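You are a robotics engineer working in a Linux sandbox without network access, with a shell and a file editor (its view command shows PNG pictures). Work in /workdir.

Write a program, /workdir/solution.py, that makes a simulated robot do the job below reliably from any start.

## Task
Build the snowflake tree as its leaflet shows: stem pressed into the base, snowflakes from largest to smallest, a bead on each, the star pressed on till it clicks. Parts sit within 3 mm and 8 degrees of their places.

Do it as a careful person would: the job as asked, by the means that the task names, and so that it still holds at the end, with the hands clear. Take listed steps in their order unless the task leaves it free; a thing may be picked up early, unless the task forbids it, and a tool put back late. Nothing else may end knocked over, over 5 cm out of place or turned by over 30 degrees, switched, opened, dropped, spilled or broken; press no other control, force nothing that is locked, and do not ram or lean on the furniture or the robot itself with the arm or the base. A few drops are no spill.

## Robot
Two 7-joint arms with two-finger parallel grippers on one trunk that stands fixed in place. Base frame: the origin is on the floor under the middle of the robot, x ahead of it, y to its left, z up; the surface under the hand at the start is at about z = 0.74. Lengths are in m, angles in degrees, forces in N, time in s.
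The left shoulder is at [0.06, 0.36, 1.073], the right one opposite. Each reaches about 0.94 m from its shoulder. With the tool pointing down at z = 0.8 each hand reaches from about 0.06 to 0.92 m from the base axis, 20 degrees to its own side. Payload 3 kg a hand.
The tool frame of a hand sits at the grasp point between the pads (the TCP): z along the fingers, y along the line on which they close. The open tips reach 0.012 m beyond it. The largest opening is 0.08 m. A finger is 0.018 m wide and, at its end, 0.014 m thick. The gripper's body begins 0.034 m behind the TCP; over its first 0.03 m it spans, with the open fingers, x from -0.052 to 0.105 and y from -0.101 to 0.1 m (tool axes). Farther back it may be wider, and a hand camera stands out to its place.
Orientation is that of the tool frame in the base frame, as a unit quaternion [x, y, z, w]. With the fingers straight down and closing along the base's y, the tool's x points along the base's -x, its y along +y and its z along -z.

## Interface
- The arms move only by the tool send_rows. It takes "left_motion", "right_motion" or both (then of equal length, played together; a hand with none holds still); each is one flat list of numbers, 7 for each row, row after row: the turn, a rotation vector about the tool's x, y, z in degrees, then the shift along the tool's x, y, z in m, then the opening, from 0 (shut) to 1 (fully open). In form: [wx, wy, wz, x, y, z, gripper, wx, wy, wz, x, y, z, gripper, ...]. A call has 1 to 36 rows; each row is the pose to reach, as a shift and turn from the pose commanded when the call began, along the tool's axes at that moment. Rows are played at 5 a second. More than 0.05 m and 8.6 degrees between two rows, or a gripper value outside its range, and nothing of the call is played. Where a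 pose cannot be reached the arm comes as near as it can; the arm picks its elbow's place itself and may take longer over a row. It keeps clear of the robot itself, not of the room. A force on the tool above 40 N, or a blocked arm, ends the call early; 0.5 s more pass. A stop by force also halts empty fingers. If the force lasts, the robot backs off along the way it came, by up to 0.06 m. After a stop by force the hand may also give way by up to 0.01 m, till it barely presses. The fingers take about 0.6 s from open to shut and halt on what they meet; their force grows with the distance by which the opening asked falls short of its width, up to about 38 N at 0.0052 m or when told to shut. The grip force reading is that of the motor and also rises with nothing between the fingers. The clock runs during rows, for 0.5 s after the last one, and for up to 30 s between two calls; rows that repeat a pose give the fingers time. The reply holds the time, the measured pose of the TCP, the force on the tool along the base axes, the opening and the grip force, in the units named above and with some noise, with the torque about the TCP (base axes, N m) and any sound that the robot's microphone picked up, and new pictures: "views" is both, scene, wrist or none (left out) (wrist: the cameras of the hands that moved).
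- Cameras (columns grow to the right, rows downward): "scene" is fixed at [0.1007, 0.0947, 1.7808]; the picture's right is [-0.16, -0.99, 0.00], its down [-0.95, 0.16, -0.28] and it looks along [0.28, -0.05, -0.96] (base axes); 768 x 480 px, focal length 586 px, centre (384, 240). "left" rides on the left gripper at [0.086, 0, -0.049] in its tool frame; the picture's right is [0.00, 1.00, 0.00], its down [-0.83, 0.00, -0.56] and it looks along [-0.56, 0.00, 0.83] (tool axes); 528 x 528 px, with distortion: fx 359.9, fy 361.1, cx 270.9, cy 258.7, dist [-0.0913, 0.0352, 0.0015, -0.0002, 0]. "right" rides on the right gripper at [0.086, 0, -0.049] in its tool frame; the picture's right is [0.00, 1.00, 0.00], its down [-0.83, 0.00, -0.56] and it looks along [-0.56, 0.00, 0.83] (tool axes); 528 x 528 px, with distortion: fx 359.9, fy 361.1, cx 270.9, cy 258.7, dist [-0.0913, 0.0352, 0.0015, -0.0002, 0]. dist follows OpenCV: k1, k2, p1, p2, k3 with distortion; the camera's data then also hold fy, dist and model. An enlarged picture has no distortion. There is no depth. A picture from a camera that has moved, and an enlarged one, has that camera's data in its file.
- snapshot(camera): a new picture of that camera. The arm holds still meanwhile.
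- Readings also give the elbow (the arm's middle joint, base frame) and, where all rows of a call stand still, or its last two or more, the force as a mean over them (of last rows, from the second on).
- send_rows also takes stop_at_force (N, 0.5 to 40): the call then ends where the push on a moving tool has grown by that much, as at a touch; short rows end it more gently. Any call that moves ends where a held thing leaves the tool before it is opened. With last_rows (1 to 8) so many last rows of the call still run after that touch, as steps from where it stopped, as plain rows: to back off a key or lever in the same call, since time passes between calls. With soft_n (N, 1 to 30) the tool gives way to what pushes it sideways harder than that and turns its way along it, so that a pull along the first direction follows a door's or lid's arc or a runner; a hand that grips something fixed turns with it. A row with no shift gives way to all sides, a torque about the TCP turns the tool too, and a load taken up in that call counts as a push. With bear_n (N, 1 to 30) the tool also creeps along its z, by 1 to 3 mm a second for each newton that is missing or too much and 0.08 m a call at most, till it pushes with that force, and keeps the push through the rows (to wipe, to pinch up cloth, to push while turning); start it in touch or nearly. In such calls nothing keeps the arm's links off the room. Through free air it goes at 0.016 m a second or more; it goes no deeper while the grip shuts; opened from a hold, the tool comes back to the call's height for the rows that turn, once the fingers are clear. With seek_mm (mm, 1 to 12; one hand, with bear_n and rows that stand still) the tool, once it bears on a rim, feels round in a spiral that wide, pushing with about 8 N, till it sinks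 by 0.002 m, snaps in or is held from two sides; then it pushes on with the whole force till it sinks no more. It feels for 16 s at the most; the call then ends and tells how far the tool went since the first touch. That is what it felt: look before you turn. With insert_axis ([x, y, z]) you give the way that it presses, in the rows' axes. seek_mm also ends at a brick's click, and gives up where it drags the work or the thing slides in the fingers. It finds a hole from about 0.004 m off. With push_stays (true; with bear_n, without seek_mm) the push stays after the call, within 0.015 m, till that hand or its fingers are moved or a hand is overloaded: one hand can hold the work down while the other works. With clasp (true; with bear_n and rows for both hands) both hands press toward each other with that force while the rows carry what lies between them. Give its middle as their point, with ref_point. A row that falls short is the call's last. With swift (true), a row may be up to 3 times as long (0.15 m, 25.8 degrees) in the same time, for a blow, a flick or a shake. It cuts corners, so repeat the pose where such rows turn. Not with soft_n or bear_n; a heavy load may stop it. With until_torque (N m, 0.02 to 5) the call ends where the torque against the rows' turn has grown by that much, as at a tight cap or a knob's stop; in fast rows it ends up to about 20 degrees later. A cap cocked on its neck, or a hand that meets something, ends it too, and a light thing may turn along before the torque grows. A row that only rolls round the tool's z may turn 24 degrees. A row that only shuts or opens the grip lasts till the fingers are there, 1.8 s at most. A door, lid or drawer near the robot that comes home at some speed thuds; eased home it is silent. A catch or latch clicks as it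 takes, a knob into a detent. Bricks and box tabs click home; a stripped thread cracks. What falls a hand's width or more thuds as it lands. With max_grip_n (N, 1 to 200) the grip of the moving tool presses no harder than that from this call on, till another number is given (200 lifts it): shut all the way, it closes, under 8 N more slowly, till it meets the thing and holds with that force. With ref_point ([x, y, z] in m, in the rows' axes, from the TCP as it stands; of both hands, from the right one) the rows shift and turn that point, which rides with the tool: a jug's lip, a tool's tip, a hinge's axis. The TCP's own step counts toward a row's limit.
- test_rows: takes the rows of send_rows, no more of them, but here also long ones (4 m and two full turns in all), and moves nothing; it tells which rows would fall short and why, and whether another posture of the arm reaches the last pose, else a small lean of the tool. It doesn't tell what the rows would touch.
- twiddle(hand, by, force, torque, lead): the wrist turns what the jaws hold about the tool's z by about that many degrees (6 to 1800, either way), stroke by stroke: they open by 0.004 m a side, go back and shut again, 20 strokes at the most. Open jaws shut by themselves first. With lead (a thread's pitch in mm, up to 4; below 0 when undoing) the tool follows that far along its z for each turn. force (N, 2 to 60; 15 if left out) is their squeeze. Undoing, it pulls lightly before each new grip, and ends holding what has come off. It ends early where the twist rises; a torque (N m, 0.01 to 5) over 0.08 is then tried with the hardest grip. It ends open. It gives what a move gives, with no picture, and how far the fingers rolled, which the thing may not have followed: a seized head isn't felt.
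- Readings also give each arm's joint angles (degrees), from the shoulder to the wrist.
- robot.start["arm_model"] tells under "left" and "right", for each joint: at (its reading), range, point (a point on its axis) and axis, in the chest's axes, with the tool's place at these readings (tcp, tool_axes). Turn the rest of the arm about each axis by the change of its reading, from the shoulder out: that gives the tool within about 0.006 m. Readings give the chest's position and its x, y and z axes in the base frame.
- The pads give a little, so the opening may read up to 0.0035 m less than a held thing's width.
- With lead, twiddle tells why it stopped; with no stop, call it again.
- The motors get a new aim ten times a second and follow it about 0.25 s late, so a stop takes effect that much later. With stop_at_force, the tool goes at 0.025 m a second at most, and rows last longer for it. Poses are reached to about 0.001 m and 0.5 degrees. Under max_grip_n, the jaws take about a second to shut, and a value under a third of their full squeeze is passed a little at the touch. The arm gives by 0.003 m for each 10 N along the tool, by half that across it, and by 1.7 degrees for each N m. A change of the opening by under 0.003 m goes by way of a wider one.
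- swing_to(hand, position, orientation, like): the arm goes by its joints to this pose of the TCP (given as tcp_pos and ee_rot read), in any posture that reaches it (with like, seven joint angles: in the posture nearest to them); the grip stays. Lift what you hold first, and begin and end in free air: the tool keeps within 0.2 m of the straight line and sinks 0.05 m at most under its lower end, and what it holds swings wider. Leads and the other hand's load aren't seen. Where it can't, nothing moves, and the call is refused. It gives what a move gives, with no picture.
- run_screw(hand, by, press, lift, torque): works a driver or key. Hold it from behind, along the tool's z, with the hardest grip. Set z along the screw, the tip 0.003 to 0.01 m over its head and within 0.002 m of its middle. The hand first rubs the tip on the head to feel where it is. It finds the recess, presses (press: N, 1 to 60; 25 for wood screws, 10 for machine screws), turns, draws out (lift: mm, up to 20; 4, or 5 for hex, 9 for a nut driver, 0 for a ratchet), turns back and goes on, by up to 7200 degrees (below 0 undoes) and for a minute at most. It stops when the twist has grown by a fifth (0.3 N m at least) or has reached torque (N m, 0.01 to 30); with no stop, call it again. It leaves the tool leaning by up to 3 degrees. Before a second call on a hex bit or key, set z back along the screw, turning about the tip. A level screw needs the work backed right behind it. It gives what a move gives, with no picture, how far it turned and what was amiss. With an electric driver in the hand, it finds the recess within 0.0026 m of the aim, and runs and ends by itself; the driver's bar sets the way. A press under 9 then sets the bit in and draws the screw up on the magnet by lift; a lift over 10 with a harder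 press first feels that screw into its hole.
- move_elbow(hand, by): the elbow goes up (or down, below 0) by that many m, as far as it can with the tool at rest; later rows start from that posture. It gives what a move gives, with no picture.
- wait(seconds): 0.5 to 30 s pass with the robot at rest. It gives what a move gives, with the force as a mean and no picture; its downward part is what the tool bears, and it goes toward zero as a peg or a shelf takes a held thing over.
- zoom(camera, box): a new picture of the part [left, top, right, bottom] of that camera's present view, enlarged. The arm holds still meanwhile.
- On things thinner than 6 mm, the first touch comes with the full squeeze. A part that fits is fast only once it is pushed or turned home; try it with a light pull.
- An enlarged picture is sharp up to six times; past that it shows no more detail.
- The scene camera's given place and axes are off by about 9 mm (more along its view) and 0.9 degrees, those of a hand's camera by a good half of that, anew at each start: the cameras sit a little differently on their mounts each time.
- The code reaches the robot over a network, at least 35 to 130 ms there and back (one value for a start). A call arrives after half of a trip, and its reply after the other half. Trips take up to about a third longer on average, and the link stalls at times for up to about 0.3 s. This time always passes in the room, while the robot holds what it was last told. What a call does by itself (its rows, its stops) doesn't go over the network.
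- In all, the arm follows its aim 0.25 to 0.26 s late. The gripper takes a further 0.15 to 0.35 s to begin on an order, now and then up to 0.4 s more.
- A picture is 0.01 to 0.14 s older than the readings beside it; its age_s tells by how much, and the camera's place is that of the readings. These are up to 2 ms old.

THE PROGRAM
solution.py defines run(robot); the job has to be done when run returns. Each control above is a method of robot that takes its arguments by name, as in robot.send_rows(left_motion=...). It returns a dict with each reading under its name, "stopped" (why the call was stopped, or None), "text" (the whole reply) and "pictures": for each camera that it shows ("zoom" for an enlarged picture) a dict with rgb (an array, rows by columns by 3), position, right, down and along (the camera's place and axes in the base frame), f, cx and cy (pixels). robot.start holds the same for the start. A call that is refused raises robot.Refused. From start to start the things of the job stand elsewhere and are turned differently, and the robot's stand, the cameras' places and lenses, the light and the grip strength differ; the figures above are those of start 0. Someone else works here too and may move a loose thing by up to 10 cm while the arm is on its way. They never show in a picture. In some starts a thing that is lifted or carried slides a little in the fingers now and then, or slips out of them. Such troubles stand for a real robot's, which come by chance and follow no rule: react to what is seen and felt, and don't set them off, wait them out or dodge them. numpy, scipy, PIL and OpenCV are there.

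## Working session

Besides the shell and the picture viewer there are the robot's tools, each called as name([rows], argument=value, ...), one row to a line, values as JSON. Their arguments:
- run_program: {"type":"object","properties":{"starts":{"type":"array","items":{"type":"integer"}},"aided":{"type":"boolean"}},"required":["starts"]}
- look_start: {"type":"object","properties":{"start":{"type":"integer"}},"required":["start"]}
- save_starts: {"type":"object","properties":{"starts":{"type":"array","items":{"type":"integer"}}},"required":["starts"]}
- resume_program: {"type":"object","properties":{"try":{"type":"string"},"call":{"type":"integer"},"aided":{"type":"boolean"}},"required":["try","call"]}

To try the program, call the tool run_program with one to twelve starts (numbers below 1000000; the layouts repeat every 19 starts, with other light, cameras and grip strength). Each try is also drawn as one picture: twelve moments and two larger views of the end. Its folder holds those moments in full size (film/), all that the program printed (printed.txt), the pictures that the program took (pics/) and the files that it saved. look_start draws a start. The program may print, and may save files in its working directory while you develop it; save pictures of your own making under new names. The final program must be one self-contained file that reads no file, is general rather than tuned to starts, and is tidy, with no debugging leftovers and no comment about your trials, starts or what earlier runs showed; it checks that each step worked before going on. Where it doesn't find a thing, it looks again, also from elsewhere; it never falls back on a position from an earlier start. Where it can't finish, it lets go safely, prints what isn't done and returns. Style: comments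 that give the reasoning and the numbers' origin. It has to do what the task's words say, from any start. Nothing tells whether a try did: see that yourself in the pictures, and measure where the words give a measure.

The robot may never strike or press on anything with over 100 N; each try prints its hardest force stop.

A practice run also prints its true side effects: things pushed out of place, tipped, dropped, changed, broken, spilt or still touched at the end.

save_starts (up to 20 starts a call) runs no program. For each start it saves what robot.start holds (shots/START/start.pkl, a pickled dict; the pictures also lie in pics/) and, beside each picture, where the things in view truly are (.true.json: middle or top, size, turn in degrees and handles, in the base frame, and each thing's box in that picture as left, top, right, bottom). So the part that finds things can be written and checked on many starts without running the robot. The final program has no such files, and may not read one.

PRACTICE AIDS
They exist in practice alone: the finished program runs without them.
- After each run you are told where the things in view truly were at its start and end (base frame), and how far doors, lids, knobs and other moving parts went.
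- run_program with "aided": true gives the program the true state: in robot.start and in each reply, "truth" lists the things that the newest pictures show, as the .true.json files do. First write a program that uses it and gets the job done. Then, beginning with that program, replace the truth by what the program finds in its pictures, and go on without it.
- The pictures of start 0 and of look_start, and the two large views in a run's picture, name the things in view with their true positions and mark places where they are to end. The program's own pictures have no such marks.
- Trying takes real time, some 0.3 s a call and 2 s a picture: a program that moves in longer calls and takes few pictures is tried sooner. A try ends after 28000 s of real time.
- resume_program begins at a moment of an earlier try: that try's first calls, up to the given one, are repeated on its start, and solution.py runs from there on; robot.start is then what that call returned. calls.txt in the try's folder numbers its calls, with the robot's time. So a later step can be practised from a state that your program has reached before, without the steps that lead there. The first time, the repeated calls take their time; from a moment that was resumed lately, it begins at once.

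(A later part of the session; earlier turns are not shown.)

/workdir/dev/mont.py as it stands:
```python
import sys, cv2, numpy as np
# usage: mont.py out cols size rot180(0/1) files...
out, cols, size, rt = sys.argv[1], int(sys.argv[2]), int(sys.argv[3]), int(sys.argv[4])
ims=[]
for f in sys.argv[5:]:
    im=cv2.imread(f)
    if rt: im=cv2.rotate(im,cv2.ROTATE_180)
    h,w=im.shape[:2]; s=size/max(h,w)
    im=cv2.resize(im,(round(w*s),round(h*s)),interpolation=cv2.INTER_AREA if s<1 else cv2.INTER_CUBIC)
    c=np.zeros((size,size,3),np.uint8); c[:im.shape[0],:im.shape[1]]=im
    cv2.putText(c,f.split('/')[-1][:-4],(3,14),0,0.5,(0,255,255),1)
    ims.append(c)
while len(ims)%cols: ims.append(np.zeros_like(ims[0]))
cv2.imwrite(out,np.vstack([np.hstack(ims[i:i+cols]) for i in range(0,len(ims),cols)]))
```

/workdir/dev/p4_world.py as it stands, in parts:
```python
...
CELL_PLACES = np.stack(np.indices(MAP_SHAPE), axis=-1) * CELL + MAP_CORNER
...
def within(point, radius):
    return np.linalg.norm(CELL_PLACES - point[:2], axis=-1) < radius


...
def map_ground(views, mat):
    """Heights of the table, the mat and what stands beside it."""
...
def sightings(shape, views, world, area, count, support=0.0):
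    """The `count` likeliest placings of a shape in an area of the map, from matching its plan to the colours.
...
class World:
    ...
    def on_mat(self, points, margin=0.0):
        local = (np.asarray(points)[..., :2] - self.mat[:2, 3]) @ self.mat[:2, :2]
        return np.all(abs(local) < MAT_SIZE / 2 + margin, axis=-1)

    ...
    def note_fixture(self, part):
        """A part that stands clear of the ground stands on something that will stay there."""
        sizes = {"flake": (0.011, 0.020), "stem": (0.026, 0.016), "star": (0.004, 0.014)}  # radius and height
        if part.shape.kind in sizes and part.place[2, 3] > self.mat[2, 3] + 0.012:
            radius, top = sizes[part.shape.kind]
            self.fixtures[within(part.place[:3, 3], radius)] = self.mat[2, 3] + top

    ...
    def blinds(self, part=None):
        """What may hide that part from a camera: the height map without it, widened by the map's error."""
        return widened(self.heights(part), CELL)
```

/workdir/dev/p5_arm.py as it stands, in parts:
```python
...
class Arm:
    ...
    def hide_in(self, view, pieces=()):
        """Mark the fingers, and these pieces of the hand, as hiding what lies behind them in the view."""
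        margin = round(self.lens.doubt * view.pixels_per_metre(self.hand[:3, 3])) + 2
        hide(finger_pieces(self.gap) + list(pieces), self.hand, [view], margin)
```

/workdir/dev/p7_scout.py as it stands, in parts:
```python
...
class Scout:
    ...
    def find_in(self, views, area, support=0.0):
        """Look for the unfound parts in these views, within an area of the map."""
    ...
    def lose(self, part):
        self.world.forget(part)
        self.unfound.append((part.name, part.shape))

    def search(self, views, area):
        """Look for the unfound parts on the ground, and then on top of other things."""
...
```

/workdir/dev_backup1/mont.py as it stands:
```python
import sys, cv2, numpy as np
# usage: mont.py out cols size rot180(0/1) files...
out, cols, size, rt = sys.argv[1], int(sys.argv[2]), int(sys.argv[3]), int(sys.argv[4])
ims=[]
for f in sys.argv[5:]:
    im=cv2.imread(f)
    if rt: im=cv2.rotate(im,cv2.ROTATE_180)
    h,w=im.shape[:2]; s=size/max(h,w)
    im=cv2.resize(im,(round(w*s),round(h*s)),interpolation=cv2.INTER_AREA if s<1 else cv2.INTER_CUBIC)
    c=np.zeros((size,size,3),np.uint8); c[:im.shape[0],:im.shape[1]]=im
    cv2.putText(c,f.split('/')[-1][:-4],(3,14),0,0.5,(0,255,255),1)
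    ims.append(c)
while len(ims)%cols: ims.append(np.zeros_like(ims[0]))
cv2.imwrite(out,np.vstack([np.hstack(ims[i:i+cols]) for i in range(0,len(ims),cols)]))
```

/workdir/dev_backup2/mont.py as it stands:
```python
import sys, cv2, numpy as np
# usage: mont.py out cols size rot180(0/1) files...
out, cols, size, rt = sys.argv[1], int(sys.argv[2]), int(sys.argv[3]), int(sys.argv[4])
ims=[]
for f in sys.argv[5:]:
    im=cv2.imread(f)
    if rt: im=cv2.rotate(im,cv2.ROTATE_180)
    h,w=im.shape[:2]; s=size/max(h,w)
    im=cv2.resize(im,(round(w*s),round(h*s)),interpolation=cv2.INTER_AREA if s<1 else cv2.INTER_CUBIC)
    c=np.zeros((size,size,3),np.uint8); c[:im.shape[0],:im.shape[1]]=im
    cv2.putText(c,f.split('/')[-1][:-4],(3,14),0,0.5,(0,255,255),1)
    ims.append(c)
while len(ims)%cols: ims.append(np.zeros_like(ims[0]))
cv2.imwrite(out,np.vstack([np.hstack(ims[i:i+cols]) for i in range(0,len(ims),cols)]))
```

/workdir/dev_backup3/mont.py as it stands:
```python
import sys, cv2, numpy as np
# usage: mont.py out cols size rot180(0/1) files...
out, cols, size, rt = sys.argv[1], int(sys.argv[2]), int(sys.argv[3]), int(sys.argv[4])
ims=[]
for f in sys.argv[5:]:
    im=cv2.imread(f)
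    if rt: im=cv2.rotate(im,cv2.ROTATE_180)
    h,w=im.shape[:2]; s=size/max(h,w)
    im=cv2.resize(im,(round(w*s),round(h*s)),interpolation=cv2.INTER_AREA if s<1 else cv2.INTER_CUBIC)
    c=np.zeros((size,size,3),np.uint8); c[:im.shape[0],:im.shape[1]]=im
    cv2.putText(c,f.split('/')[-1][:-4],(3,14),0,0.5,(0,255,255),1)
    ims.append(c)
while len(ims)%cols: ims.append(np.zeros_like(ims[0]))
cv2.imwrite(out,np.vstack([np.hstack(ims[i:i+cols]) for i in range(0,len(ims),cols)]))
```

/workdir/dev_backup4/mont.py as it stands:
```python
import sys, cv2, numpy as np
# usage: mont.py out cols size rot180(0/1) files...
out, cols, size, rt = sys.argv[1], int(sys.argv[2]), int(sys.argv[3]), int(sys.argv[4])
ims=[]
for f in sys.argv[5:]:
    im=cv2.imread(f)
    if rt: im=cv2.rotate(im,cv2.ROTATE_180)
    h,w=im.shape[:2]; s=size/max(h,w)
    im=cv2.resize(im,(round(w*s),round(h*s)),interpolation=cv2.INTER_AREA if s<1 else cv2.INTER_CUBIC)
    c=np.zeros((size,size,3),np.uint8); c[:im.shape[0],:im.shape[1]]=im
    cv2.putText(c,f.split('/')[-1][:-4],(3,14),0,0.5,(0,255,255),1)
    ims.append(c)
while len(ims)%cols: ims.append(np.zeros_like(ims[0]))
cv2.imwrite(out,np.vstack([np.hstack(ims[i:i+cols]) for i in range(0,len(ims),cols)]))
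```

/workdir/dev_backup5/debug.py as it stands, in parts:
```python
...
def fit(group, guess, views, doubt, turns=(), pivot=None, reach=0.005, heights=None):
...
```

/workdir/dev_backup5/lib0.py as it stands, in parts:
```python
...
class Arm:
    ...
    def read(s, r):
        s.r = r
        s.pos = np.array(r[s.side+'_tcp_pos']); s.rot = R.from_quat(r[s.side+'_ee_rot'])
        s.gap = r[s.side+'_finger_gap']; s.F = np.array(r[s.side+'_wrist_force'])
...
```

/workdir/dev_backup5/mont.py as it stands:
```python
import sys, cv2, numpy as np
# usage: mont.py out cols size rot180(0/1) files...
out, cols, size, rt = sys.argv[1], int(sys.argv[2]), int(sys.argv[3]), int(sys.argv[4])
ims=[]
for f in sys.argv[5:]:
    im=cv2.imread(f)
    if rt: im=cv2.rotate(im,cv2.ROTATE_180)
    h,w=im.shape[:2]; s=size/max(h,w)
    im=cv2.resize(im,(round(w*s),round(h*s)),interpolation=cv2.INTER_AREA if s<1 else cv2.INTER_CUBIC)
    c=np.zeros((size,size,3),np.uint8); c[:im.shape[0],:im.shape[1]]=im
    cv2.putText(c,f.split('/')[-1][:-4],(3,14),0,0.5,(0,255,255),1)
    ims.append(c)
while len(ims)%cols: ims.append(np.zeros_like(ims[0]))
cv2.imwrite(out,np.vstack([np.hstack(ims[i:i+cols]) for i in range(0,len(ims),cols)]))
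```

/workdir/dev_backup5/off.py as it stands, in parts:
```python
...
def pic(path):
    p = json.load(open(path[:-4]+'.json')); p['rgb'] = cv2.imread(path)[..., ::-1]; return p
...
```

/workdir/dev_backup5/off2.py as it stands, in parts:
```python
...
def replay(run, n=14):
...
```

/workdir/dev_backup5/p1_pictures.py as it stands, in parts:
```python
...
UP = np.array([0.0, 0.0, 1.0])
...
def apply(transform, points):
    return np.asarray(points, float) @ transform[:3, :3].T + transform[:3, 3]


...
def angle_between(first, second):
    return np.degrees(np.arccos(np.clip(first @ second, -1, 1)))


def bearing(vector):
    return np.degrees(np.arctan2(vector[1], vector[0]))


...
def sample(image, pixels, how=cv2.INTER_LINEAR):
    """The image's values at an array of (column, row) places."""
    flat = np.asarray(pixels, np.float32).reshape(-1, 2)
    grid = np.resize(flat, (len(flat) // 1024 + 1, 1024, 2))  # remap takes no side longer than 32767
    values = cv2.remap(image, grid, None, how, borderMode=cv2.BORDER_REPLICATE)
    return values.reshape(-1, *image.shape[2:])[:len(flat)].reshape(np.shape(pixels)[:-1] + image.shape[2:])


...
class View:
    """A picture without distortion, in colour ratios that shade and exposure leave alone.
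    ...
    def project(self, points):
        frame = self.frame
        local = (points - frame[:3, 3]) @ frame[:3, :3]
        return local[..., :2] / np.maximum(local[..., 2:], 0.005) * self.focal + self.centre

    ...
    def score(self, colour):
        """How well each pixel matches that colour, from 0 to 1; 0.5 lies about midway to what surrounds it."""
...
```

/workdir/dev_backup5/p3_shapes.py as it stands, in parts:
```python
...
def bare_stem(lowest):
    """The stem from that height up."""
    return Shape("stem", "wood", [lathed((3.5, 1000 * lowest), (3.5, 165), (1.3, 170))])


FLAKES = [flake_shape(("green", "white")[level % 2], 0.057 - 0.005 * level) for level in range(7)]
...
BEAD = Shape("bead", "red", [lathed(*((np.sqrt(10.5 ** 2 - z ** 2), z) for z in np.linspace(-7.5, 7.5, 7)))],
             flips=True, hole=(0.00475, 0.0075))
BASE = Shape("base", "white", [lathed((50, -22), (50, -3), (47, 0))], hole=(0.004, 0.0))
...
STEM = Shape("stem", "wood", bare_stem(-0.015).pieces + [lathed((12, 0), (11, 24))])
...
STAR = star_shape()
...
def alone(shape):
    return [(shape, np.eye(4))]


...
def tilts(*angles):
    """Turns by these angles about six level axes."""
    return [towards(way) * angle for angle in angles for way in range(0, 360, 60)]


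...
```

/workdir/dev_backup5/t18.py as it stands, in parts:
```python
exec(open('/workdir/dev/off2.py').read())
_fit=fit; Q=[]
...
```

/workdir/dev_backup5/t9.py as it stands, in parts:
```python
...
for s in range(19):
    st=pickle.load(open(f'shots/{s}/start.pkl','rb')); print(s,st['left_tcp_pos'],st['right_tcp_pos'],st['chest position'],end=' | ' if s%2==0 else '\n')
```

```bash
cd /workdir; cp -r dev dev_backup6; cat dev/p3_shapes.py; cat dev/t38.py; cat dev/off2.py; ls runs | tail -14
```

```text
# ------------------------------------------------------------------ the parts' shapes, and fitting them to pictures
# Sizes were measured in enlarged pictures of the kit. A part's z axis is the one that ends along the stem.

def ring(radius, height, sides=24):
    angles = np.arange(sides) * 2 * np.pi / sides
    return np.column_stack([radius * np.cos(angles), radius * np.sin(angles), np.full(sides, height)])


def lathed(*profile):
    """Corners of the convex round body with these (radius, height) pairs, given in mm."""
    return np.vstack([ring(radius / 1000, height / 1000) for radius, height in profile])


def plate(corners, thickness):
    return np.array([[x, y, z] for x, y in corners for z in (-thickness / 2, thickness / 2)])


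def box(*spans):
    """Corners of the box with these spans along x, y and z, given in mm."""
    return np.array(list(itertools.product(*spans))) / 1000


class Shape:
    """A part as a union of convex pieces.

    step: it looks the same after a turn of so many degrees about z (0: round); flips: also upside down.
    hole: the radius and height of a dark opening in its top.
    """

    def __init__(self, kind, colour, pieces, step=0, flips=False, hole=None):
        self.kind, self.colour, self.pieces, self.step, self.flips, self.hole = kind, colour, pieces, step, flips, hole
        self.corners = np.vstack(pieces)
        self.radius = np.linalg.norm(self.corners[:, :2], axis=1).max()
        self.bottom, self.top = self.corners[:, 2].min(), self.corners[:, 2].max()

    def upright(self, place):
        """The same placing, with z turned upward if the shape cannot tell."""
        return place @ pose(turn_about("x", 180)) if self.flips and place[2, 2] < 0 else place

    def like(self, before, place):
        """The same placing, but turned about z as it was before if the shape is round."""
        return place if self.step else pose(turn_between(before[:3, 2], place[:3, 2]) @ before[:3, :3], place[:3, 3])


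def flake_shape(colour, radius):
    """Six arms, each a bar with a diamond at its end and two branches, on a hub. One tip lies along x."""
    bar = max(0.085, 0.003 / radius)
    arm = [[(0, bar), (0.8, bar), (0.8, -bar), (0, -bar)],
           [(1, 0), (0.82, 0.145), (0.66, 0), (0.82, -0.145)],
           [(0.37, 0), (0.495, 0.24), (0.655, 0.295), (0.64, 0.14), (0.56, 0)],
           [(0.37, 0), (0.495, -0.24), (0.655, -0.295), (0.64, -0.14), (0.56, 0)]]
    pieces = [plate(np.array(corners) * radius, 0.004) @ turn_about("z", angle).T
              for corners in arm for angle in range(0, 360, 60)]
    return Shape("flake", colour, pieces + [lathed((12.2, -2), (12.2, 2))], step=60, flips=True)


def star_shape():
    """Five points in the x-z plane, on a socket that opens downward. The origin is the star's middle."""
    kite = np.array([(0, 0), (-0.0073, 0.010), (0, 0.026), (0.0073, 0.010)])
    upward = plate(kite, 0.0105) @ turn_about("x", 90).T
    return Shape("star", "gold", [upward @ turn_about("y", angle).T for angle in range(0, 360, 72)]
                 + [lathed((6.5, -36), (6.5, -10))], step=180)


def bare_stem(lowest):
    """The stem from that height up."""
    return Shape("stem", "wood", [lathed((3.5, 1000 * lowest), (3.5, 165), (1.3, 170))])


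FLAKES = [flake_shape(("green", "white")[level % 2], 0.057 - 0.005 * level) for level in range(7)]
# A bead is a ball of 21 mm, cut flat to 15 mm.
BEAD = Shape("bead", "red", [lathed(*((np.sqrt(10.5 ** 2 - z ** 2), z) for z in np.linspace(-7.5, 7.5, 7)))],
             flips=True, hole=(0.00475, 0.0075))
BASE = Shape("base", "white", [lathed((50, -22), (50, -3), (47, 0))], hole=(0.004, 0.0))
# The stem's origin is the shoulder under its collar; the pin below it goes into the base.
STEM = Shape("stem", "wood", bare_stem(-0.015).pieces + [lathed((12, 0), (11, 24))])
# The collar is as brown as the mat, but stands out while it is held over the white base.
STEM_OVER_BASE = [(bare_stem(0.024), np.eye(4)), (Shape("stem", "tinted", STEM.pieces[1:]), np.eye(4))]
STAR = star_shape()
MAT = Shape("mat", "mat", [plate(itertools.product(*np.outer(MAT_SIZE, (-0.5, 0.5))), MAT_THICKNESS)
                           - UP * MAT_THICKNESS / 2])
# Shares of an outline that lie on edges. A part in plain view gives 0.6 to 0.95; one that is half hidden or
# lies over its own colour gives about half of that; a place without it next to nothing.
FAINT_FIT, GOOD_FIT, PLAIN_FIT = 0.2, 0.45, 0.8


def cover(mask, pieces, place, view):
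    """Fill in the mask where convex pieces show in the view. Returns each one's outline, as corners and as pixels."""
    hulls = []
    for piece in pieces:
        pixels = np.clip(view.project(apply(place, piece)), -1e5, 1e5)
        order = cv2.convexHull(pixels.astype(np.float32), returnPoints=False).ravel()
        cv2.fillConvexPoly(mask, np.round(pixels[order] * 16).astype(np.int32), 1, shift=4)
        hulls.append((piece[order], pixels[order]))
    return hulls


def hide(pieces, place, views, margin=3):
    """Mark what lies behind these pieces, or within so many pixels of them, as hidden in the views."""
    for view in views:
        mask = np.zeros_like(view.hidden)
        cover(mask, pieces, place, view)
        view.hidden |= cv2.dilate(mask, disc(margin))


def outline(shape, place, view):
    """Points (in the part's frame) along the shape's outline in the view, with outward normals in the picture."""
    mask = np.zeros_like(view.hidden)
    hulls = cover(mask, shape.pieces, place, view)
    starts, pixels = (np.vstack([hull[i] for hull in hulls]) for i in (0, 1))
    spans, runs = (np.vstack([np.roll(hull[i], -1, axis=0) - hull[i] for hull in hulls]) for i in (0, 1))
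    lengths = np.minimum(np.linalg.norm(runs, axis=1), 2000)
    stations = np.linspace(0, lengths.sum(), int(np.clip(lengths.sum() / 2, 40, 900)), endpoint=False)
    edge = np.minimum(np.searchsorted(np.cumsum(lengths), stations, "right"), len(lengths) - 1)
    points = starts[edge] + spans[edge] * (1 - (np.cumsum(lengths)[edge] - stations) / (lengths[edge] + 1e-9))[:, None]
    normals = unit(runs[edge])[:, ::-1] * [1, -1]
    outside = sample(mask, view.project(apply(place, points)) + 2 * normals, cv2.INTER_NEAREST) == 0
    return points[outside], normals[outside]


def rim(radius, height, place, view):
    """The same for a circle round the part's axis."""
    points = ring(radius, height, int(np.clip(3 * radius * view.pixels_per_metre(place[:3, 3]), 28, 300)))
    pixels = view.project(apply(place, points))
    normals = unit(np.roll(pixels, -1, axis=0) - np.roll(pixels, 1, axis=0))[:, ::-1] * [1, -1]
    return points, normals * np.sign(np.sum(normals * (pixels - pixels.mean(axis=0))))


def contours(shape, place, view):
    """The lines that the shape should show: their points and normals, and the image that has an edge there."""
    points, normals = outline(shape, place, view)
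    facing = unit(view.eye - place[:3, 3]) @ place[:3, 2]
    if shape.hole is None:
        return [(points, normals, view.score(shape.colour))]
    radius, height = shape.hole[0], shape.hole[1] * np.sign(facing)
    if shape is BEAD and view.pixels_per_metre(place[:3, 3]) > 4000 and abs(facing) > 0.2:
        # From near by, a bead's glossy end mirrors things of any colour; but both its rims are plain to see.
        ball = abs(points[:, 2] - height) > 0.001
        return [(points[ball], normals[ball], view.score(shape.colour)),
                (*rim(radius, height, place, view), view.logs), (*rim(0.00735, height, place, view), view.logs)]
    # A hole is darker than its rim. Seen edge-on it is no guide, and counts as not found.
    return [(points, normals, view.score(shape.colour)),
            (*rim(radius, height, place, view), -view.light * (abs(facing) > 0.2))]


def nearest_edges(image, pixels, normals, reach, width):
    """How far along each normal the image falls off, within `reach` pixels and over `width`, and whether it does.

    In an image of several channels, any change counts as a fall.
    """
    step = max(reach / 12, 0.4)
    span = max(2, round(width / step))
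    stations = (np.arange(25 + span) - 12 - span / 2) * step
    profiles = sample(image, pixels[:, None] + normals[:, None] * stations[:, None])
    falls, steps = profiles[:, :-span] - profiles[:, span:], -np.diff(profiles, axis=1)
    if image.ndim == 3:
        falls, steps = np.tanh(2 * np.linalg.norm(falls, axis=-1)), np.linalg.norm(steps, axis=-1)
    best = np.argmax(falls * (1 - 0.5 * np.linspace(-1, 1, 25) ** 2), axis=1)
    window = best[:, None] + np.arange(span)
    steps = np.maximum(np.take_along_axis(steps, window, axis=1), 1e-6)
    return (steps * (stations[window] + step / 2)).sum(axis=1) / steps.sum(axis=1), falls[range(len(best)), best] > 0.3


def fit_once(group, guess, views, doubt, pivot, reach, heights):
    """Move a rigid group of shapes, each with its seat in the group, till their outlines lie on the pictures' edges.

    doubt: how far it may be from the guess, in degrees about and in mm along the axes of `pivot`.
    heights: a map of the things that may hide some of it, or None.
    Returns the placing and the share of the outline in view that lies on an edge; none counts if the
    outline does not hold the shape's colour.
    """
    relative = np.linalg.inv(pivot) @ guess
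    doubt = np.concatenate([np.radians(doubt[:3]), np.array(doubt[3:]) / 1000, [0.7]])
    values = np.zeros(7)  # the last is how many pixels blur and colour thresholds swell an outline

    def placed(trial):
        return pivot @ pose(turn_by(trial[:3]), trial[3:6]) @ relative

    def misses(trial):
        place = placed(trial)
        return np.concatenate([np.sum((view.project(apply(place, points)) - edges) * normals, axis=1) + swell * trial[6]
                               for view, points, normals, edges, swell in matches])

    for window in np.geomspace(reach, 0.001, 7 + (group[0][0] is BEAD)):
        matches, weights, hits, inside, whole = [], [], [], [], 0
        for view, (shape, seat) in itertools.product(views, group):
            place = placed(values) @ seat
            scale = view.pixels_per_metre(apply(place, shape.corners.mean(axis=0)))
            for (points, normals, image), swell in zip(contours(shape, place, view), (1, 0, 0)):
                pixels = view.project(apply(place, points))
                shown = view.shows(pixels) & (heights is None or in_sight(apply(place, points), view.eye, heights))
                whole += len(shown)
                # A bead's two rims, 2.6 mm apart, would be mixed up till its outline has placed it.
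                if shown.sum() < 8 or (image.ndim == 3 and window > 0.002):
                    continue
                points, pixels, normals = points[shown], pixels[shown], normals[shown]
                # An edge is about three pixels wide, or 0.4 mm where a shadow softens it.
                offsets, found = nearest_edges(image, pixels, normals, window * scale, max(3, 0.0004 * scale))
                matches.append((view, apply(seat, points), normals, pixels + normals * offsets[:, None], swell))
                strays = offsets - swell * values[6]
                # Errors along an outline go together, so a whole outline counts as 25 measurements.
                weight = 25 / len(shown) / max(1.0, 0.0003 * scale) ** 2
                weights.append(found * weight / (1 + (strays / max(1.2, 0.6 * window * scale)) ** 2) ** 2)
                hits.append(found & (abs(strays) < max(1.2, (0.0004 if shape is BEAD else 0.0007) * scale)))
                if swell:
                    inside.append(sample(image, pixels - normals * max(1.5, 0.0015 * scale)))
        if not inside or sum(map(len, hits)) < 0.05 * whole:
            return guess, 0.0
        values = improve(misses, values, np.concatenate(weights), np.zeros(7), doubt)
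    return placed(values), float(np.concatenate(hits).mean() * ramp(np.concatenate(inside).mean(), 0.2, 0.4))


def alone(shape):
    return [(shape, np.eye(4))]


def fit(group, guess, views, doubt, turns=(), pivot=None, reach=0.005, heights=None):
    """The best fit from the guess and from these turns of it (degrees about the pivot's axes, likeliest first).

    The pivot is by default the base's axes at the group's origin.
    """
    pivot = pose(place=guess[:3, 3]) if pivot is None else pivot
    best = guess, 0.0
    for turn in [(0, 0, 0), *turns]:
        start = pivot @ pose(turn_by(np.radians(turn))) @ np.linalg.inv(pivot) @ guess
        place, quality = fit_once(group, start, views, doubt, pivot, reach, heights)
        if quality > best[1] + 0.04:
            best = place, quality
        if best[1] > PLAIN_FIT:
            break
    return best


def tilts(*angles):
    """Turns by these angles about six level axes."""
    return [towards(way) * angle for angle in angles for way in range(0, 360, 60)]


def spins(*angles):
    """Turns by these angles about the upright, either way."""
    return [UP * angle * way for angle in angles for way in (1, -1)]


exec(open('/workdir/dev/t19.py').read())
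for s in map(int,sys.argv[1:]):
    B,W=world_of(s); W.loose=[]; W.built=list(FINISHED_TREE)+[(STAR,seat_of(STAR))]
    room=widened(W.heights(built=alone(BASE)),0.01); out=[]
    for level in range(7):
        shape=FLAKES[level]; row=[]
        for off in (-25,-10,10,25):
            seat=seat_of(shape,level)@pose(turn_about('z',off)); place=W.tree@seat
            corner=pose(place=[0.009,0,-0.012])
            forks=[pose(hand_turn(tip,-45),towards(tip)*(0.66*shape.radius+0.003))@corner for tip in range(0,360,60)]
            n=0
            for arm,fork in itertools.product(B.arms,forks):
                arc=[place@pose(turn_about('z',t))@fork for t in np.linspace(0,-off,4)]
                n+=all(arm.strain(h)<5 and arm.rise_needed(h,room,0.03)<0 for h in arc)
            row.append(str(n))
        out.append(''.join(row))
    print(s,W.tree[:2,3].round(2),out,flush=True)
# replay a run's survey offline
exec(open('/workdir/dev/off.py').read())
for f in ('p5_arm','p6_plan','p7_scout','p8_job'): exec(open(f'/workdir/dev/{f}.py').read())
import pickle, re as _re
class Rob: Refused=KeyError
def hs(h): return '%s h%.0f t%.0f' % (h[:3,3].round(3), heading_of(h), angle_between(h[:3,2], -UP))
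def hmap(H): return cv2.applyColorMap((np.sqrt(np.clip((H-.735)/.3,0,1))*255).astype(np.uint8),cv2.COLORMAP_TURBO)[::-1,::-1][:550]
def replay(run, n=14):
    s=int(run.split('start')[1]); rob=Rob(); rob.start=pickle.load(open(f'shots/{s%19}/start.pkl','rb')); B=Builder(rob)
    fs=[f for f in sorted(glob.glob(f'runs/{run}/pics/*.png')) if not _re.search('/000_|scene|zoom',f)][:n]
    views=[]; own={'left':[],'right':[]}
    for f in fs:
        side='left' if 'left' in f else 'right'; arm=B.arms[side=='right']; v=View(pic(f),arm.lens)
        hand=v.given@np.linalg.inv(arm.mount); arm.readings[side+'_tcp_pos']=hand[:3,3]; arm.readings[side+'_ee_rot']=Rotation.from_matrix(hand[:3,:3]).as_quat()
        arm.hide_in(v)
        if not own[side]: v.learn_cast()
        own[side].append(v); views.append(v)
    res=[calibrate(own[a.side][1:],a.lens) for a in B.arms]
    for a in B.arms: a.lens.doubt=.0008
    h,t,_=np.mean(res,axis=0); m=find_mat(views,h)
    m=pose(turn_about('z',wrapped(t,90)),[*(m[:2,3]+[.012,-.012]),h])
    for reach in (.02,.005): m,q=fit(alone(MAT),m,views,[0.01,0.01,0.1,20,20,0.01],reach=reach)
    B.world.mat=m; print('mat',m[:3,3],'%.2f q %.2f'%(bearing(m[:3,0]),q),end=' ')
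    return B,views,truth(s)
022_start47
022_start8
023_start55
023_start56
023_start61
023_start66
023_start68
023_start74
024_start23
024_start36
024_start37
024_start47
024_start70
024_start8
```

```bash
cd /workdir; python dev/mont.py /tmp/m.png 2 500 0 runs/024_start70/pics/{110,114,117,121}_right.png; grep -v "stops so far\|hardest press\|move_elbow\|travel" runs/024_start70/log.txt | sed -n 18,50p | cut -c1-200
```

```text
[67 91s]   found flake [ 0.501  -0.3987  0.7654] tilt 0 ERR [ 1.   1.3 -0.6] yaw 0.2 truetilt 0
[67 91s]   found flake [0.6508 0.0169 0.7654] tilt 0 ERR [ 0.8  1.9 -0.6] yaw -0.1 truetilt 0
[67 91s]   found flake [ 0.6558 -0.2732  0.7654] tilt 0 ERR [ 0.8  1.8 -0.6] yaw 0.1 truetilt 0
[67 91s]   found flake [0.5408 0.0217 0.7654] tilt 0 ERR [ 0.8  1.7 -0.6] yaw 0.2 truetilt 0
[67 91s] sweep ['stem']
[70 128s]   choose stem right [ 0.551 -0.278  0.919] head -72 tilt 0 cost 1.4 fall 0.000 cpu 2.0
[70 128s] pick ['stem']
[75 135s]   fit003 inspect stem q 0.80 d [-0.3 -0.2 -0. ] 0.2 deg tilt 0.2 ERR [ 0.5  1.3 -0.1] yaw 0.0 truetilt 0
[79 142s]   fit004 is_still_there stem q 0.87 d [-0.4 -0.3 -0. ] 0.5 deg tilt 0.5 ERR [-0.1  1.6 -0.1] yaw -0.0 truetilt 0
[81 146s] press_home ['stem']
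[83 149s] FAULT drop at [ 0.5909 -0.1289  0.9662]
[86 155s] MISHAP in bring it slipped out of the fingers
[86 155s] MISHAP in press_home it slipped out of the fingers
[88 158s] look_round ['stem']
[103 178s]   fit005 check_seat stem q 0.00 d [0. 0. 0.] 0.0 deg tilt 0.0 ERR [ -22.4 -100.5   73.9] yaw 0.0 truetilt 98
[103 178s]   check_seat False cpu 0.2
[103 178s]   fit006 miss_knocked bead q 1.00 d [-0.1 -0.3  0.4] 0.3 deg tilt 0.2 ERR [0.7 1.5 0.3] yaw -0.0 truetilt 0
[103 178s]   fit007 miss_knocked bead q 0.90 d [-0.5 -0.6  0.9] 0.9 deg tilt 0.8 ERR [0.1 1.3 0.9] yaw 0.0 truetilt 0
[103 178s]   MISSING stem 1 0.0
[103 178s]   MISSING stem 1 0.015
[103 178s]   MISSING stem 1 0.03
[103 178s] sweep ['stem']
[103 178s] look_round ['stem']
[118 226s]     swing_to
[126 238s]   MISSING stem 1 0.0
[126 238s]   MISSING stem 1 0.015
[126 238s]   MISSING stem 1 0.03
[126 238s] look_round ['stem']
[145 283s]   MISSING stem 1 0.0
[145 283s]   MISSING stem 1 0.015
[145 283s]   MISSING stem 1 0.03
[145 283s]   MISSING stem 1 0.045
[145 283s]   MISSING stem 1 0.06
```

View /tmp/m.png

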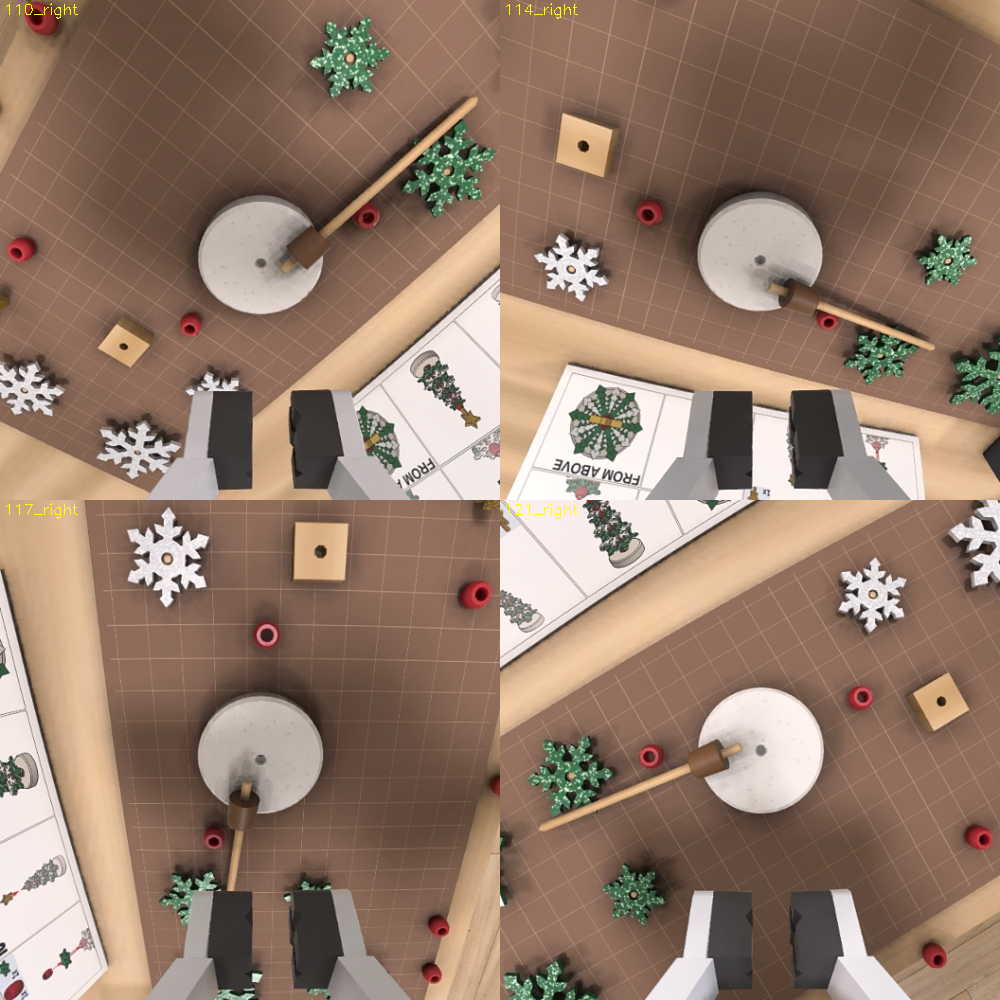

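```bash
cd /workdir; cat > dev/t42.py <<'E'
exec(open('/workdir/dev/off2.py').read())
import time
B,views,T=replay('024_start70'); W=B.world; print()
W.ground=map_ground(views,W.mat)
B.unfound=([("base", BASE), ("stem", STEM), ("star", STAR)] + [("bead", BEAD)] * 7+ [(f"flake {l + 1}", f) for l, f in enumerate(FLAKES)])
B.find_in(views, W.on_mat(CELL_PLACES,0.15)); print(B.unfound)
for p in W.loose: W.note_fixture(p)
stem=[p for p in W.loose if p.shape is STEM][0]; B.lose(stem)
arm=B.arms[1]; vs=[]
for n in (110,114,117,121):
    v=View(pic(f'runs/024_start70/pics/{n}_right.png'),arm.lens)
    hand=v.given@np.linalg.inv(arm.mount); arm.readings['right_tcp_pos']=hand[:3,3]; arm.readings['right_ee_rot']=Rotation.from_matrix(hand[:3,:3]).as_quat(); arm.readings['right_finger_gap']=.01
    arm.hide_in(v); vs.append(v)
area=within(W.tree[:3,3],.2)
for support in (0,.015,.03):
    print('support',support)
    for seed in sightings(STEM,vs,W,area,6,support):
        p,q=fit(alone(STEM),seed,vs,[20,20,20,5,5,6],tilts(15) if support else (),heights=W.blinds())
        print(seed[:3,3].round(3),'tilt %.0f dir %.0f'%(angle_between(seed[:3,2],UP),bearing(seed[:3,2])),'->',p[:3,3].round(3),'tilt %.1f dir %.0f q %.2f'%(angle_between(p[:3,2],UP),bearing(p[:3,2]),q))
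B.search(vs,area); print(B.unfound)
E
python dev/t42.py
```

```text
mat [ 0.5508 -0.1284  0.7514] 0.03 q 0.93 
[]
support 0
[ 0.778 -0.102  0.755] tilt 0 dir 0 -> [ 0.778 -0.102  0.755] tilt 0.0 dir 0 q 0.00
[ 0.768 -0.22   0.755] tilt 0 dir 0 -> [ 0.768 -0.22   0.755] tilt 0.0 dir 0 q 0.00
[ 0.604 -0.102  0.763] tilt 75 dir 84 -> [ 0.603 -0.104  0.77 ] tilt 83.3 dir 82 q 0.13
[0.628 0.056 0.763] tilt 94 dir -96 -> [0.628 0.056 0.763] tilt 93.5 dir -96 q 0.00
[ 0.556 -0.26   0.763] tilt 94 dir -84 -> [ 0.556 -0.26   0.763] tilt 93.5 dir -84 q 0.00
[ 0.556 -0.286  0.763] tilt 94 dir 84 -> [ 0.556 -0.286  0.763] tilt 93.5 dir 84 q 0.00
support 0.015
[ 0.606 -0.1    0.778] tilt 94 dir 84 -> [ 0.603 -0.102  0.785] tilt 97.8 dir 82 q 0.24
[0.622 0.044 0.778] tilt 94 dir -96 -> [0.619 0.041 0.776] tilt 94.8 dir -93 q 0.09
[ 0.748 -0.216  0.77 ] tilt 0 dir 0 -> [ 0.748 -0.216  0.77 ] tilt 0.0 dir 0 q 0.00
[ 0.748 -0.198  0.77 ] tilt 0 dir 0 -> [ 0.748 -0.198  0.77 ] tilt 0.0 dir 0 q 0.00
support 0.03
[ 0.778 -0.102  0.785] tilt 0 dir 0 -> [ 0.778 -0.102  0.785] tilt 0.0 dir 0 q 0.00
[ 0.602 -0.104  0.793] tilt 94 dir 84 -> [ 0.603 -0.102  0.787] tilt 98.1 dir 82 q 0.23
[ 0.604 -0.11   0.797] tilt 0 dir 0 -> [ 0.604 -0.11   0.797] tilt 0.0 dir 0 q 0.00
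[('stem', <__main__.Shape object at 0x7ff9d3d766c0>)]
```

```bash
cd /workdir; sed -n 85,194p dev/p1_pictures.py; cat >> dev/t42.py <<'E'
ims=[np.clip(v.score('wood')*255,0,255).astype(np.uint8) for v in vs]
cv2.imwrite('/tmp/m.png',np.vstack([np.hstack(ims[:2]),np.hstack(ims[2:])]))
seed=sightings(STEM,vs,W,area,1,.015)[0]
p,q=fit(alone(STEM),seed,vs,[20,20,20,5,5,6],tilts(15),heights=W.blinds())
for v in vs:
    px=v.project(apply(p,np.linspace(.04,.16,5)[:,None]*UP)); print(sample(v.logs,px).round(2).tolist(), sample(v.score('wood'),px).round(2), fit(alone(STEM),p,[v],[1,1,1,1,1,1],heights=W.blinds())[1], fit(alone(bare_stem(.024)),p,[v],[1,1,1,1,1,1],heights=W.blinds())[1])
E
python dev/t42.py | tail -4
```

```text
def ramp(values, zero, one):
    return np.clip((values - zero) / (one - zero), 0, 1).astype(np.float32)


def disc(radius):
    return cv2.getStructuringElement(cv2.MORPH_ELLIPSE, (2 * radius + 1, 2 * radius + 1))


def largest_patch(mask):
    labels, count = ndimage.label(mask)
    return labels == 1 + np.argmax(np.bincount(labels.ravel())[1:]) if count else mask


class Lens:
    """What is learnt about one camera during the run: its true seat on its mount, and its colour cast."""

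    def __init__(self):
        self.seat = np.eye(4)
        self.doubt = 0.007  # how far off a thing near the camera may seem
        self.cast = np.zeros(2)


class View:
    """A picture without distortion, in colour ratios that shade and exposure leave alone.

    warm = ln(R/G) and yellow = ln(G/B) are 0 on white. The mat reads MAT_COLOUR, the table about
    (0.14, 0.24) and the stem (0.22, 0.38); beads are over 0.5 in warm, green is under -0.15 and gold
    is over 0.5 in yellow.
    """

    def __init__(self, picture, lens):
        self.lens = lens
        axes = Rotation.from_matrix(np.column_stack([picture["right"], picture["down"], picture["along"]]))
        self.given = pose(axes.as_matrix(), picture["position"])
        self.focal = np.array([picture["f"], picture.get("fy", picture["f"])], float)
        self.centre = np.array([picture["cx"], picture["cy"]], float) - 0.5
        rgb = np.asarray(picture["rgb"], np.float32)
        if "dist" in picture:
            matrix = np.array([[self.focal[0], 0, self.centre[0]], [0, self.focal[1], self.centre[1]], [0, 0, 1]])
            rgb = cv2.undistort(rgb, matrix, np.asarray(picture["dist"], float))
        self.size = np.array(rgb.shape[1::-1])
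        self.light = np.log(rgb.mean(axis=2) + 4)
        self.logs = np.log(cv2.GaussianBlur(rgb, (0, 0), 0.7) + 4)  # the 4 keeps the grain of dark pixels down
        self.hidden = np.zeros(self.light.shape, np.uint8)  # where a hand is in the way
        self.scores = {}

    @property
    def ratios(self):
        return self.logs[..., :2] - self.logs[..., 1:]

    @property
    def frame(self):
        return self.given @ self.lens.seat

    @property
    def eye(self):
        return self.frame[:3, 3]

    def project(self, points):
        frame = self.frame
        local = (points - frame[:3, 3]) @ frame[:3, :3]
        return local[..., :2] / np.maximum(local[..., 2:], 0.005) * self.focal + self.centre

    def rays(self, pixels):
        flat = (np.asarray(pixels, float) - self.centre) / self.focal
        return np.concatenate([flat, np.ones(flat.shape[:-1] + (1,))], axis=-1) @ self.frame[:3, :3].T

    def at_height(self, pixels, height):
        """Where the rays through these pixels meet the level plane at that height."""
        rays = self.rays(pixels)
        return self.eye + rays * ((height - self.eye[2]) / np.minimum(rays[..., 2:], -1e-3))

    def pixels_per_metre(self, point):
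        return self.focal[0] / max((np.asarray(point) - self.eye) @ self.frame[:3, 2], 0.005)

    def shows(self, pixels, border=2):
        """Which of these pixels lie in the picture and not behind a hand."""
        inside = np.all((pixels >= border) & (pixels <= self.size - 1 - border), axis=-1)
        return inside & (sample(self.hidden, pixels, cv2.INTER_NEAREST) == 0)

    def learn_cast(self):
        """Take the camera's colour cast from the mat: the commonest colour that is near enough to the mat's."""
        off = cv2.GaussianBlur(self.ratios, (0, 0), 2)[self.hidden == 0] - MAT_COLOUR
        off = off[(abs(off).max(axis=1) < 0.15) & (self.light[self.hidden == 0] < np.median(self.light))]
        counts, warm, yellow = np.histogram2d(*off.T, bins=60, range=[(-0.15, 0.15)] * 2)
        row, column = np.unravel_index(np.argmax(ndimage.gaussian_filter(counts, 1)), counts.shape)
        self.lens.cast = np.array([warm[row:row + 2].mean(), yellow[column:column + 2].mean()])
        self.scores.clear()

    def score(self, colour):
        """How well each pixel matches that colour, from 0 to 1; 0.5 lies about midway to what surrounds it."""
        if colour not in self.scores:
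            ratios = cv2.GaussianBlur(self.ratios, (0, 0), 1.5) if colour in ("mat", "table") else self.ratios
            warm, yellow = np.moveaxis(ratios - self.lens.cast, -1, 0)
            self.scores[colour] = COLOURS[colour](warm, yellow)
        return self.scores[colour]


COLOURS = {
    "mat": lambda warm, yellow: ramp(np.hypot(warm - MAT_COLOUR[0], yellow - MAT_COLOUR[1]), 0.09, 0.02),
    "table": lambda warm, yellow: ramp(np.hypot(warm - 0.14, yellow - 0.25), 0.10, 0.04),
    "white": lambda warm, yellow: ramp(np.hypot(warm, yellow), 0.20, 0.04),
    "tinted": lambda warm, yellow: ramp(np.hypot(warm, yellow), 0.04, 0.30),
    "green": lambda warm, yellow: ramp(warm, 0.10, -0.14),
    "red": lambda warm, yellow: ramp(warm - yellow, 0.10, 0.45),
    "wood": lambda warm, yellow: ramp(yellow, 0.23, 0.36),
    "gold": lambda warm, yellow: ramp(yellow - warm, 0.10, 0.32),
}


[[5.170000076293945, 4.960000038146973, 4.639999866485596], [5.340000152587891, 5.119999885559082, 4.809999942779541], [5.409999847412109, 5.190000057220459, 4.889999866485596], [5.409999847412109, 5.179999828338623, 4.880000114440918], [5.360000133514404, 5.130000114440918, 4.809999942779541]] [0.56 0.45 0.42 0.41 0.61] 0.5043209493160248 0.6485355648535565
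[[5.329999923706055, 5.110000133514404, 4.829999923706055], [5.389999866485596, 5.179999828338623, 4.889999866485596], [5.380000114440918, 5.170000076293945, 4.869999885559082], [5.340000152587891, 5.119999885559082, 4.829999923706055], [5.320000171661377, 5.099999904632568, 4.820000171661377]] [0.3  0.31 0.41 0.37 0.27] 0.054599486875094576 0.06866675881755273
[[5.159999847412109, 4.940000057220459, 4.650000095367432], [5.309999942779541, 5.099999904632568, 4.820000171661377], [5.349999904632568, 5.130000114440918, 4.840000152587891], [4.039999961853027, 3.9600000381469727, 3.9100000858306885], [4.070000171661377, 3.990000009536743, 3.950000047683716]] [0.33 0.28 0.31 0.   0.  ] 0.06820124387741089 0.05171883010095166
[[5.46999979019165, 5.269999980926514, 4.989999771118164], [5.480000019073486, 5.28000020980835, 5.010000228881836], [5.460000038146973, 5.239999771118164, 4.96999979019165], [5.440000057220459, 5.210000038146973, 4.929999828338623], [5.420000076293945, 5.190000057220459, 4.889999866485596]] [0.25 0.2  0.23 0.33 0.44] 0.37880684589517527 0.32116739288050467
```

View /tmp/m.png

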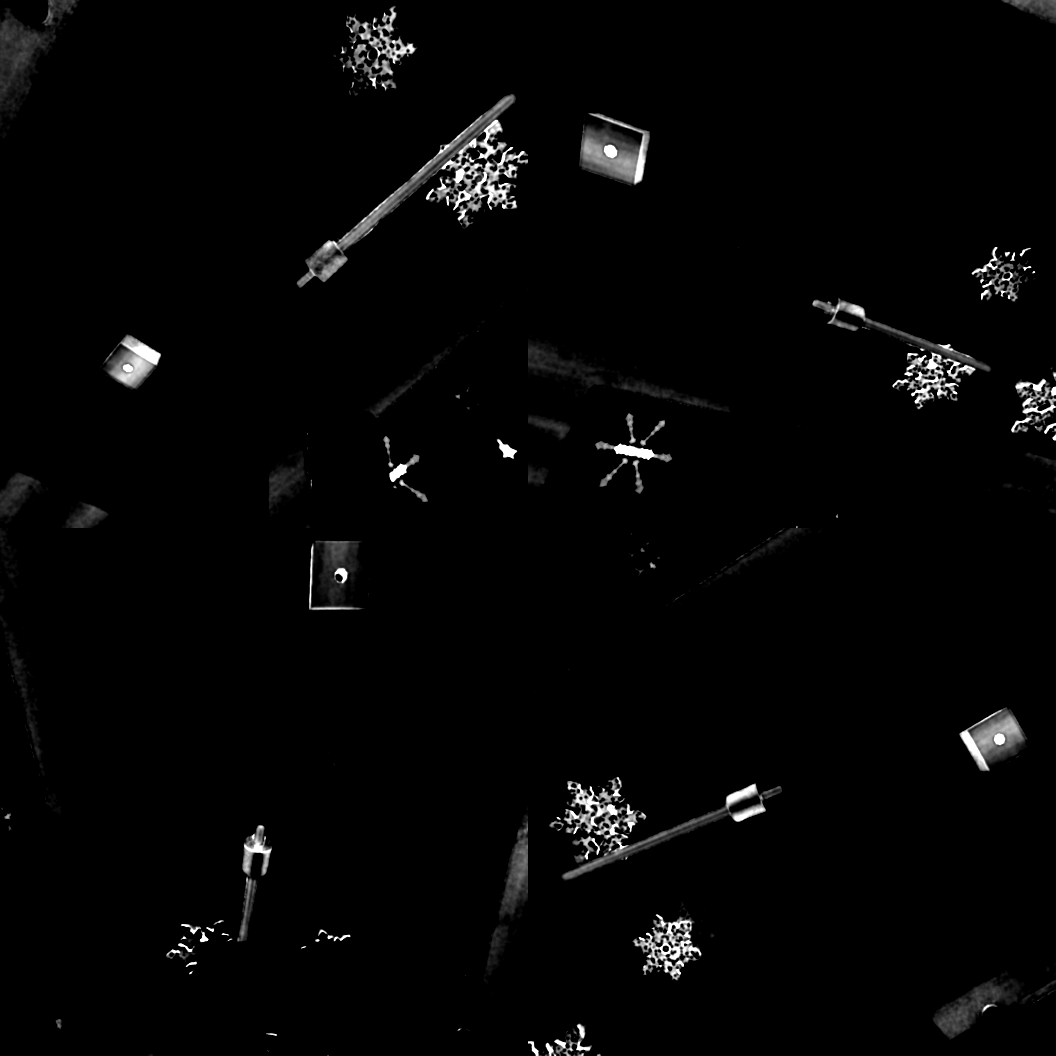

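```bash
cd /workdir; cat dev/t11.py | head -40; cat dev/off.py; ls runs/*/d*.pkl | wc -l; du -sh runs; df -h . | tail -1
```

```text
# planner on all layouts, from the true places
exec(open('/workdir/dev/off.py').read())
for f in ('p5_arm','p6_plan','p7_scout','p8_job'): exec(open(f'/workdir/dev/{f}.py').read())
import pickle
class Rob: Refused=KeyError
def hs(h): return '%s h%.0f t%.0f' % (h[:3,3].round(3), heading_of(h), angle_between(h[:3,2], -UP))
def make(s):
    rob=Rob(); rob.start=pickle.load(open(f'shots/{s}/start.pkl','rb')); B=Builder(rob); W=B.world; T=truth(s)
    nom={'huge green':(.535,.3,-90),'large white':(.54,-.255,-67),'large green':(.39,.29,-44),'medium white':(.4,-.25,-21),'medium green':(.55,.165,2),'small white':(.555,-.125,25),'small green':(.44,.17,48)}
    t=[t for t in T if t['name'][:-10] in nom][0]; o=np.array([*(np.array(t['centre'][:2])-nom[t['name'][:-10]][:2]),0])
    W.mat=pose(place=o+[.45,.02,.752]); W.ground=np.where(W.on_mat(CELL_PLACES),.752,.74).astype(np.float32)
    b=CELL_PLACES[...,0]-o[0]-.665; m=(b>0)&(abs(CELL_PLACES[...,1]-o[1]+.03)<.23); W.ground[m]=(.746+np.minimum(b*1.73,.265))[m]
    W.tree=pose(place=o+[.49,.02,.774]); W.built=alone(BASE)
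    W.loose=[Part(f'flake {i+1}',FLAKES[i],pose(turn_about('z',v[2]),o+[v[0],v[1],.766])) for i,v in enumerate(nom.values())]
    W.loose+=[Part('stem',STEM,pose(place=o+[.45,-.13,.768])),Part('star',STAR,pose(turn_about('z',90),o+[.335,-.175,.788]))]
    for p in W.loose: W.note_fixture(p)
    return B,W,T,o
if __name__=='__main__' and 't11' in sys.argv[0]:
  for s in map(int,sys.argv[1:]):
    B,W,T,o=make(s); out=[]
    for name,shape,level in STEPS:
        if shape is not BEAD:
            p=[p for p in W.loose if p.shape is shape][0]; r=plans(B.arms,p,W.heights(p),B.tree_target(shape,level)); W.loose.remove(p)
            out.append('%s%.0f/%.0f'%(r[0].arm.side[0],r[0].cost,r[0].fall*1e3) if r else 'NONE')
        W.built.append((shape,seat_of(shape,level)))
    print(s,o[:2].round(2),*out)
import json, glob, time, sys, os
for f in ('head','p1_pictures','p2_calib','p3_shapes','p4_world'):
    if os.path.exists(f'/workdir/dev/{f}.py'): exec(open(f'/workdir/dev/{f}.py').read())
np.set_printoptions(precision=4, suppress=True, linewidth=170)
def pic(path):
    p = json.load(open(path[:-4]+'.json')); p['rgb'] = cv2.imread(path)[..., ::-1]; return p
def truth(s):
    T={}
    for f in glob.glob(f'/workdir/shots/{s%19}/pics/*.true.json'):
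        for t in json.load(open(f))['things']: T[(t['name'],tuple(t['centre']))]=t
    return list(T.values())
def picture_of(view, items, size=400, crop=True):
    im = view.rgb[..., ::-1].copy(); pts=[]
    for shape, place in items:
        for P,_,_ in contours(shape,place,view):
            if len(P): pts.append(view.project(apply(place,P[::1+len(P)//70])))
    pts=np.vstack(pts); lo,hi=np.clip(pts.min(0),0,528),np.clip(pts.max(0),0,528)
    c=(lo+hi)/2; h=max((hi-lo).max()*.62,20) if crop else 264
    if not crop: c=view.size/2
    k=size/(2*h); M=np.array([[k,0,size/2-k*c[0]],[0,k,size/2-k*c[1]]])
    im[view.hidden>0]=im[view.hidden>0]*.6+np.array([100,0,0])
    im=cv2.warpAffine(im,M,(size,size),flags=cv2.INTER_CUBIC)
    for p in pts@M[:,:2].T+M[:,2]:
        if abs(p).max()<5000: cv2.circle(im,(int(p[0]*16),int(p[1]*16)),12,(255,255,0),-1,cv2.LINE_AA,4)
    return im
def montage(ims, cols, out='/tmp/a.png'):
    ims=list(ims)
    while len(ims)%cols: ims.append(ims[0]*0)
    cv2.imwrite(out,np.vstack([np.hstack(ims[i:i+cols]) for i in range(0,len(ims),cols)]))
_init=View.__init__
def _keep(self,picture,lens):
    _init(self,picture,lens); rgb=np.ascontiguousarray(picture['rgb'])
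    if 'dist' in picture: rgb=cv2.undistort(rgb,np.array([[self.focal[0],0,self.centre[0]],[0,self.focal[1],self.centre[1]],[0,0,1]]),np.asarray(picture['dist'],float))
    self.rgb=rgb
View.__init__=_keep
def survey(run):
    V={}
    for side in ('left','right'):
        fs = sorted(glob.glob(f'runs/{run}/pics/*_{side}.png'))[1:7]
        lens = Lens(); vs = [View(pic(f), lens) for f in fs]; vs[0].learn_cast(); calibrate(vs[1:],lens); V[side]=vs
    return V
6172
5.1G	runs
/dev/vda        252G  6.8G   75G   9% /
```

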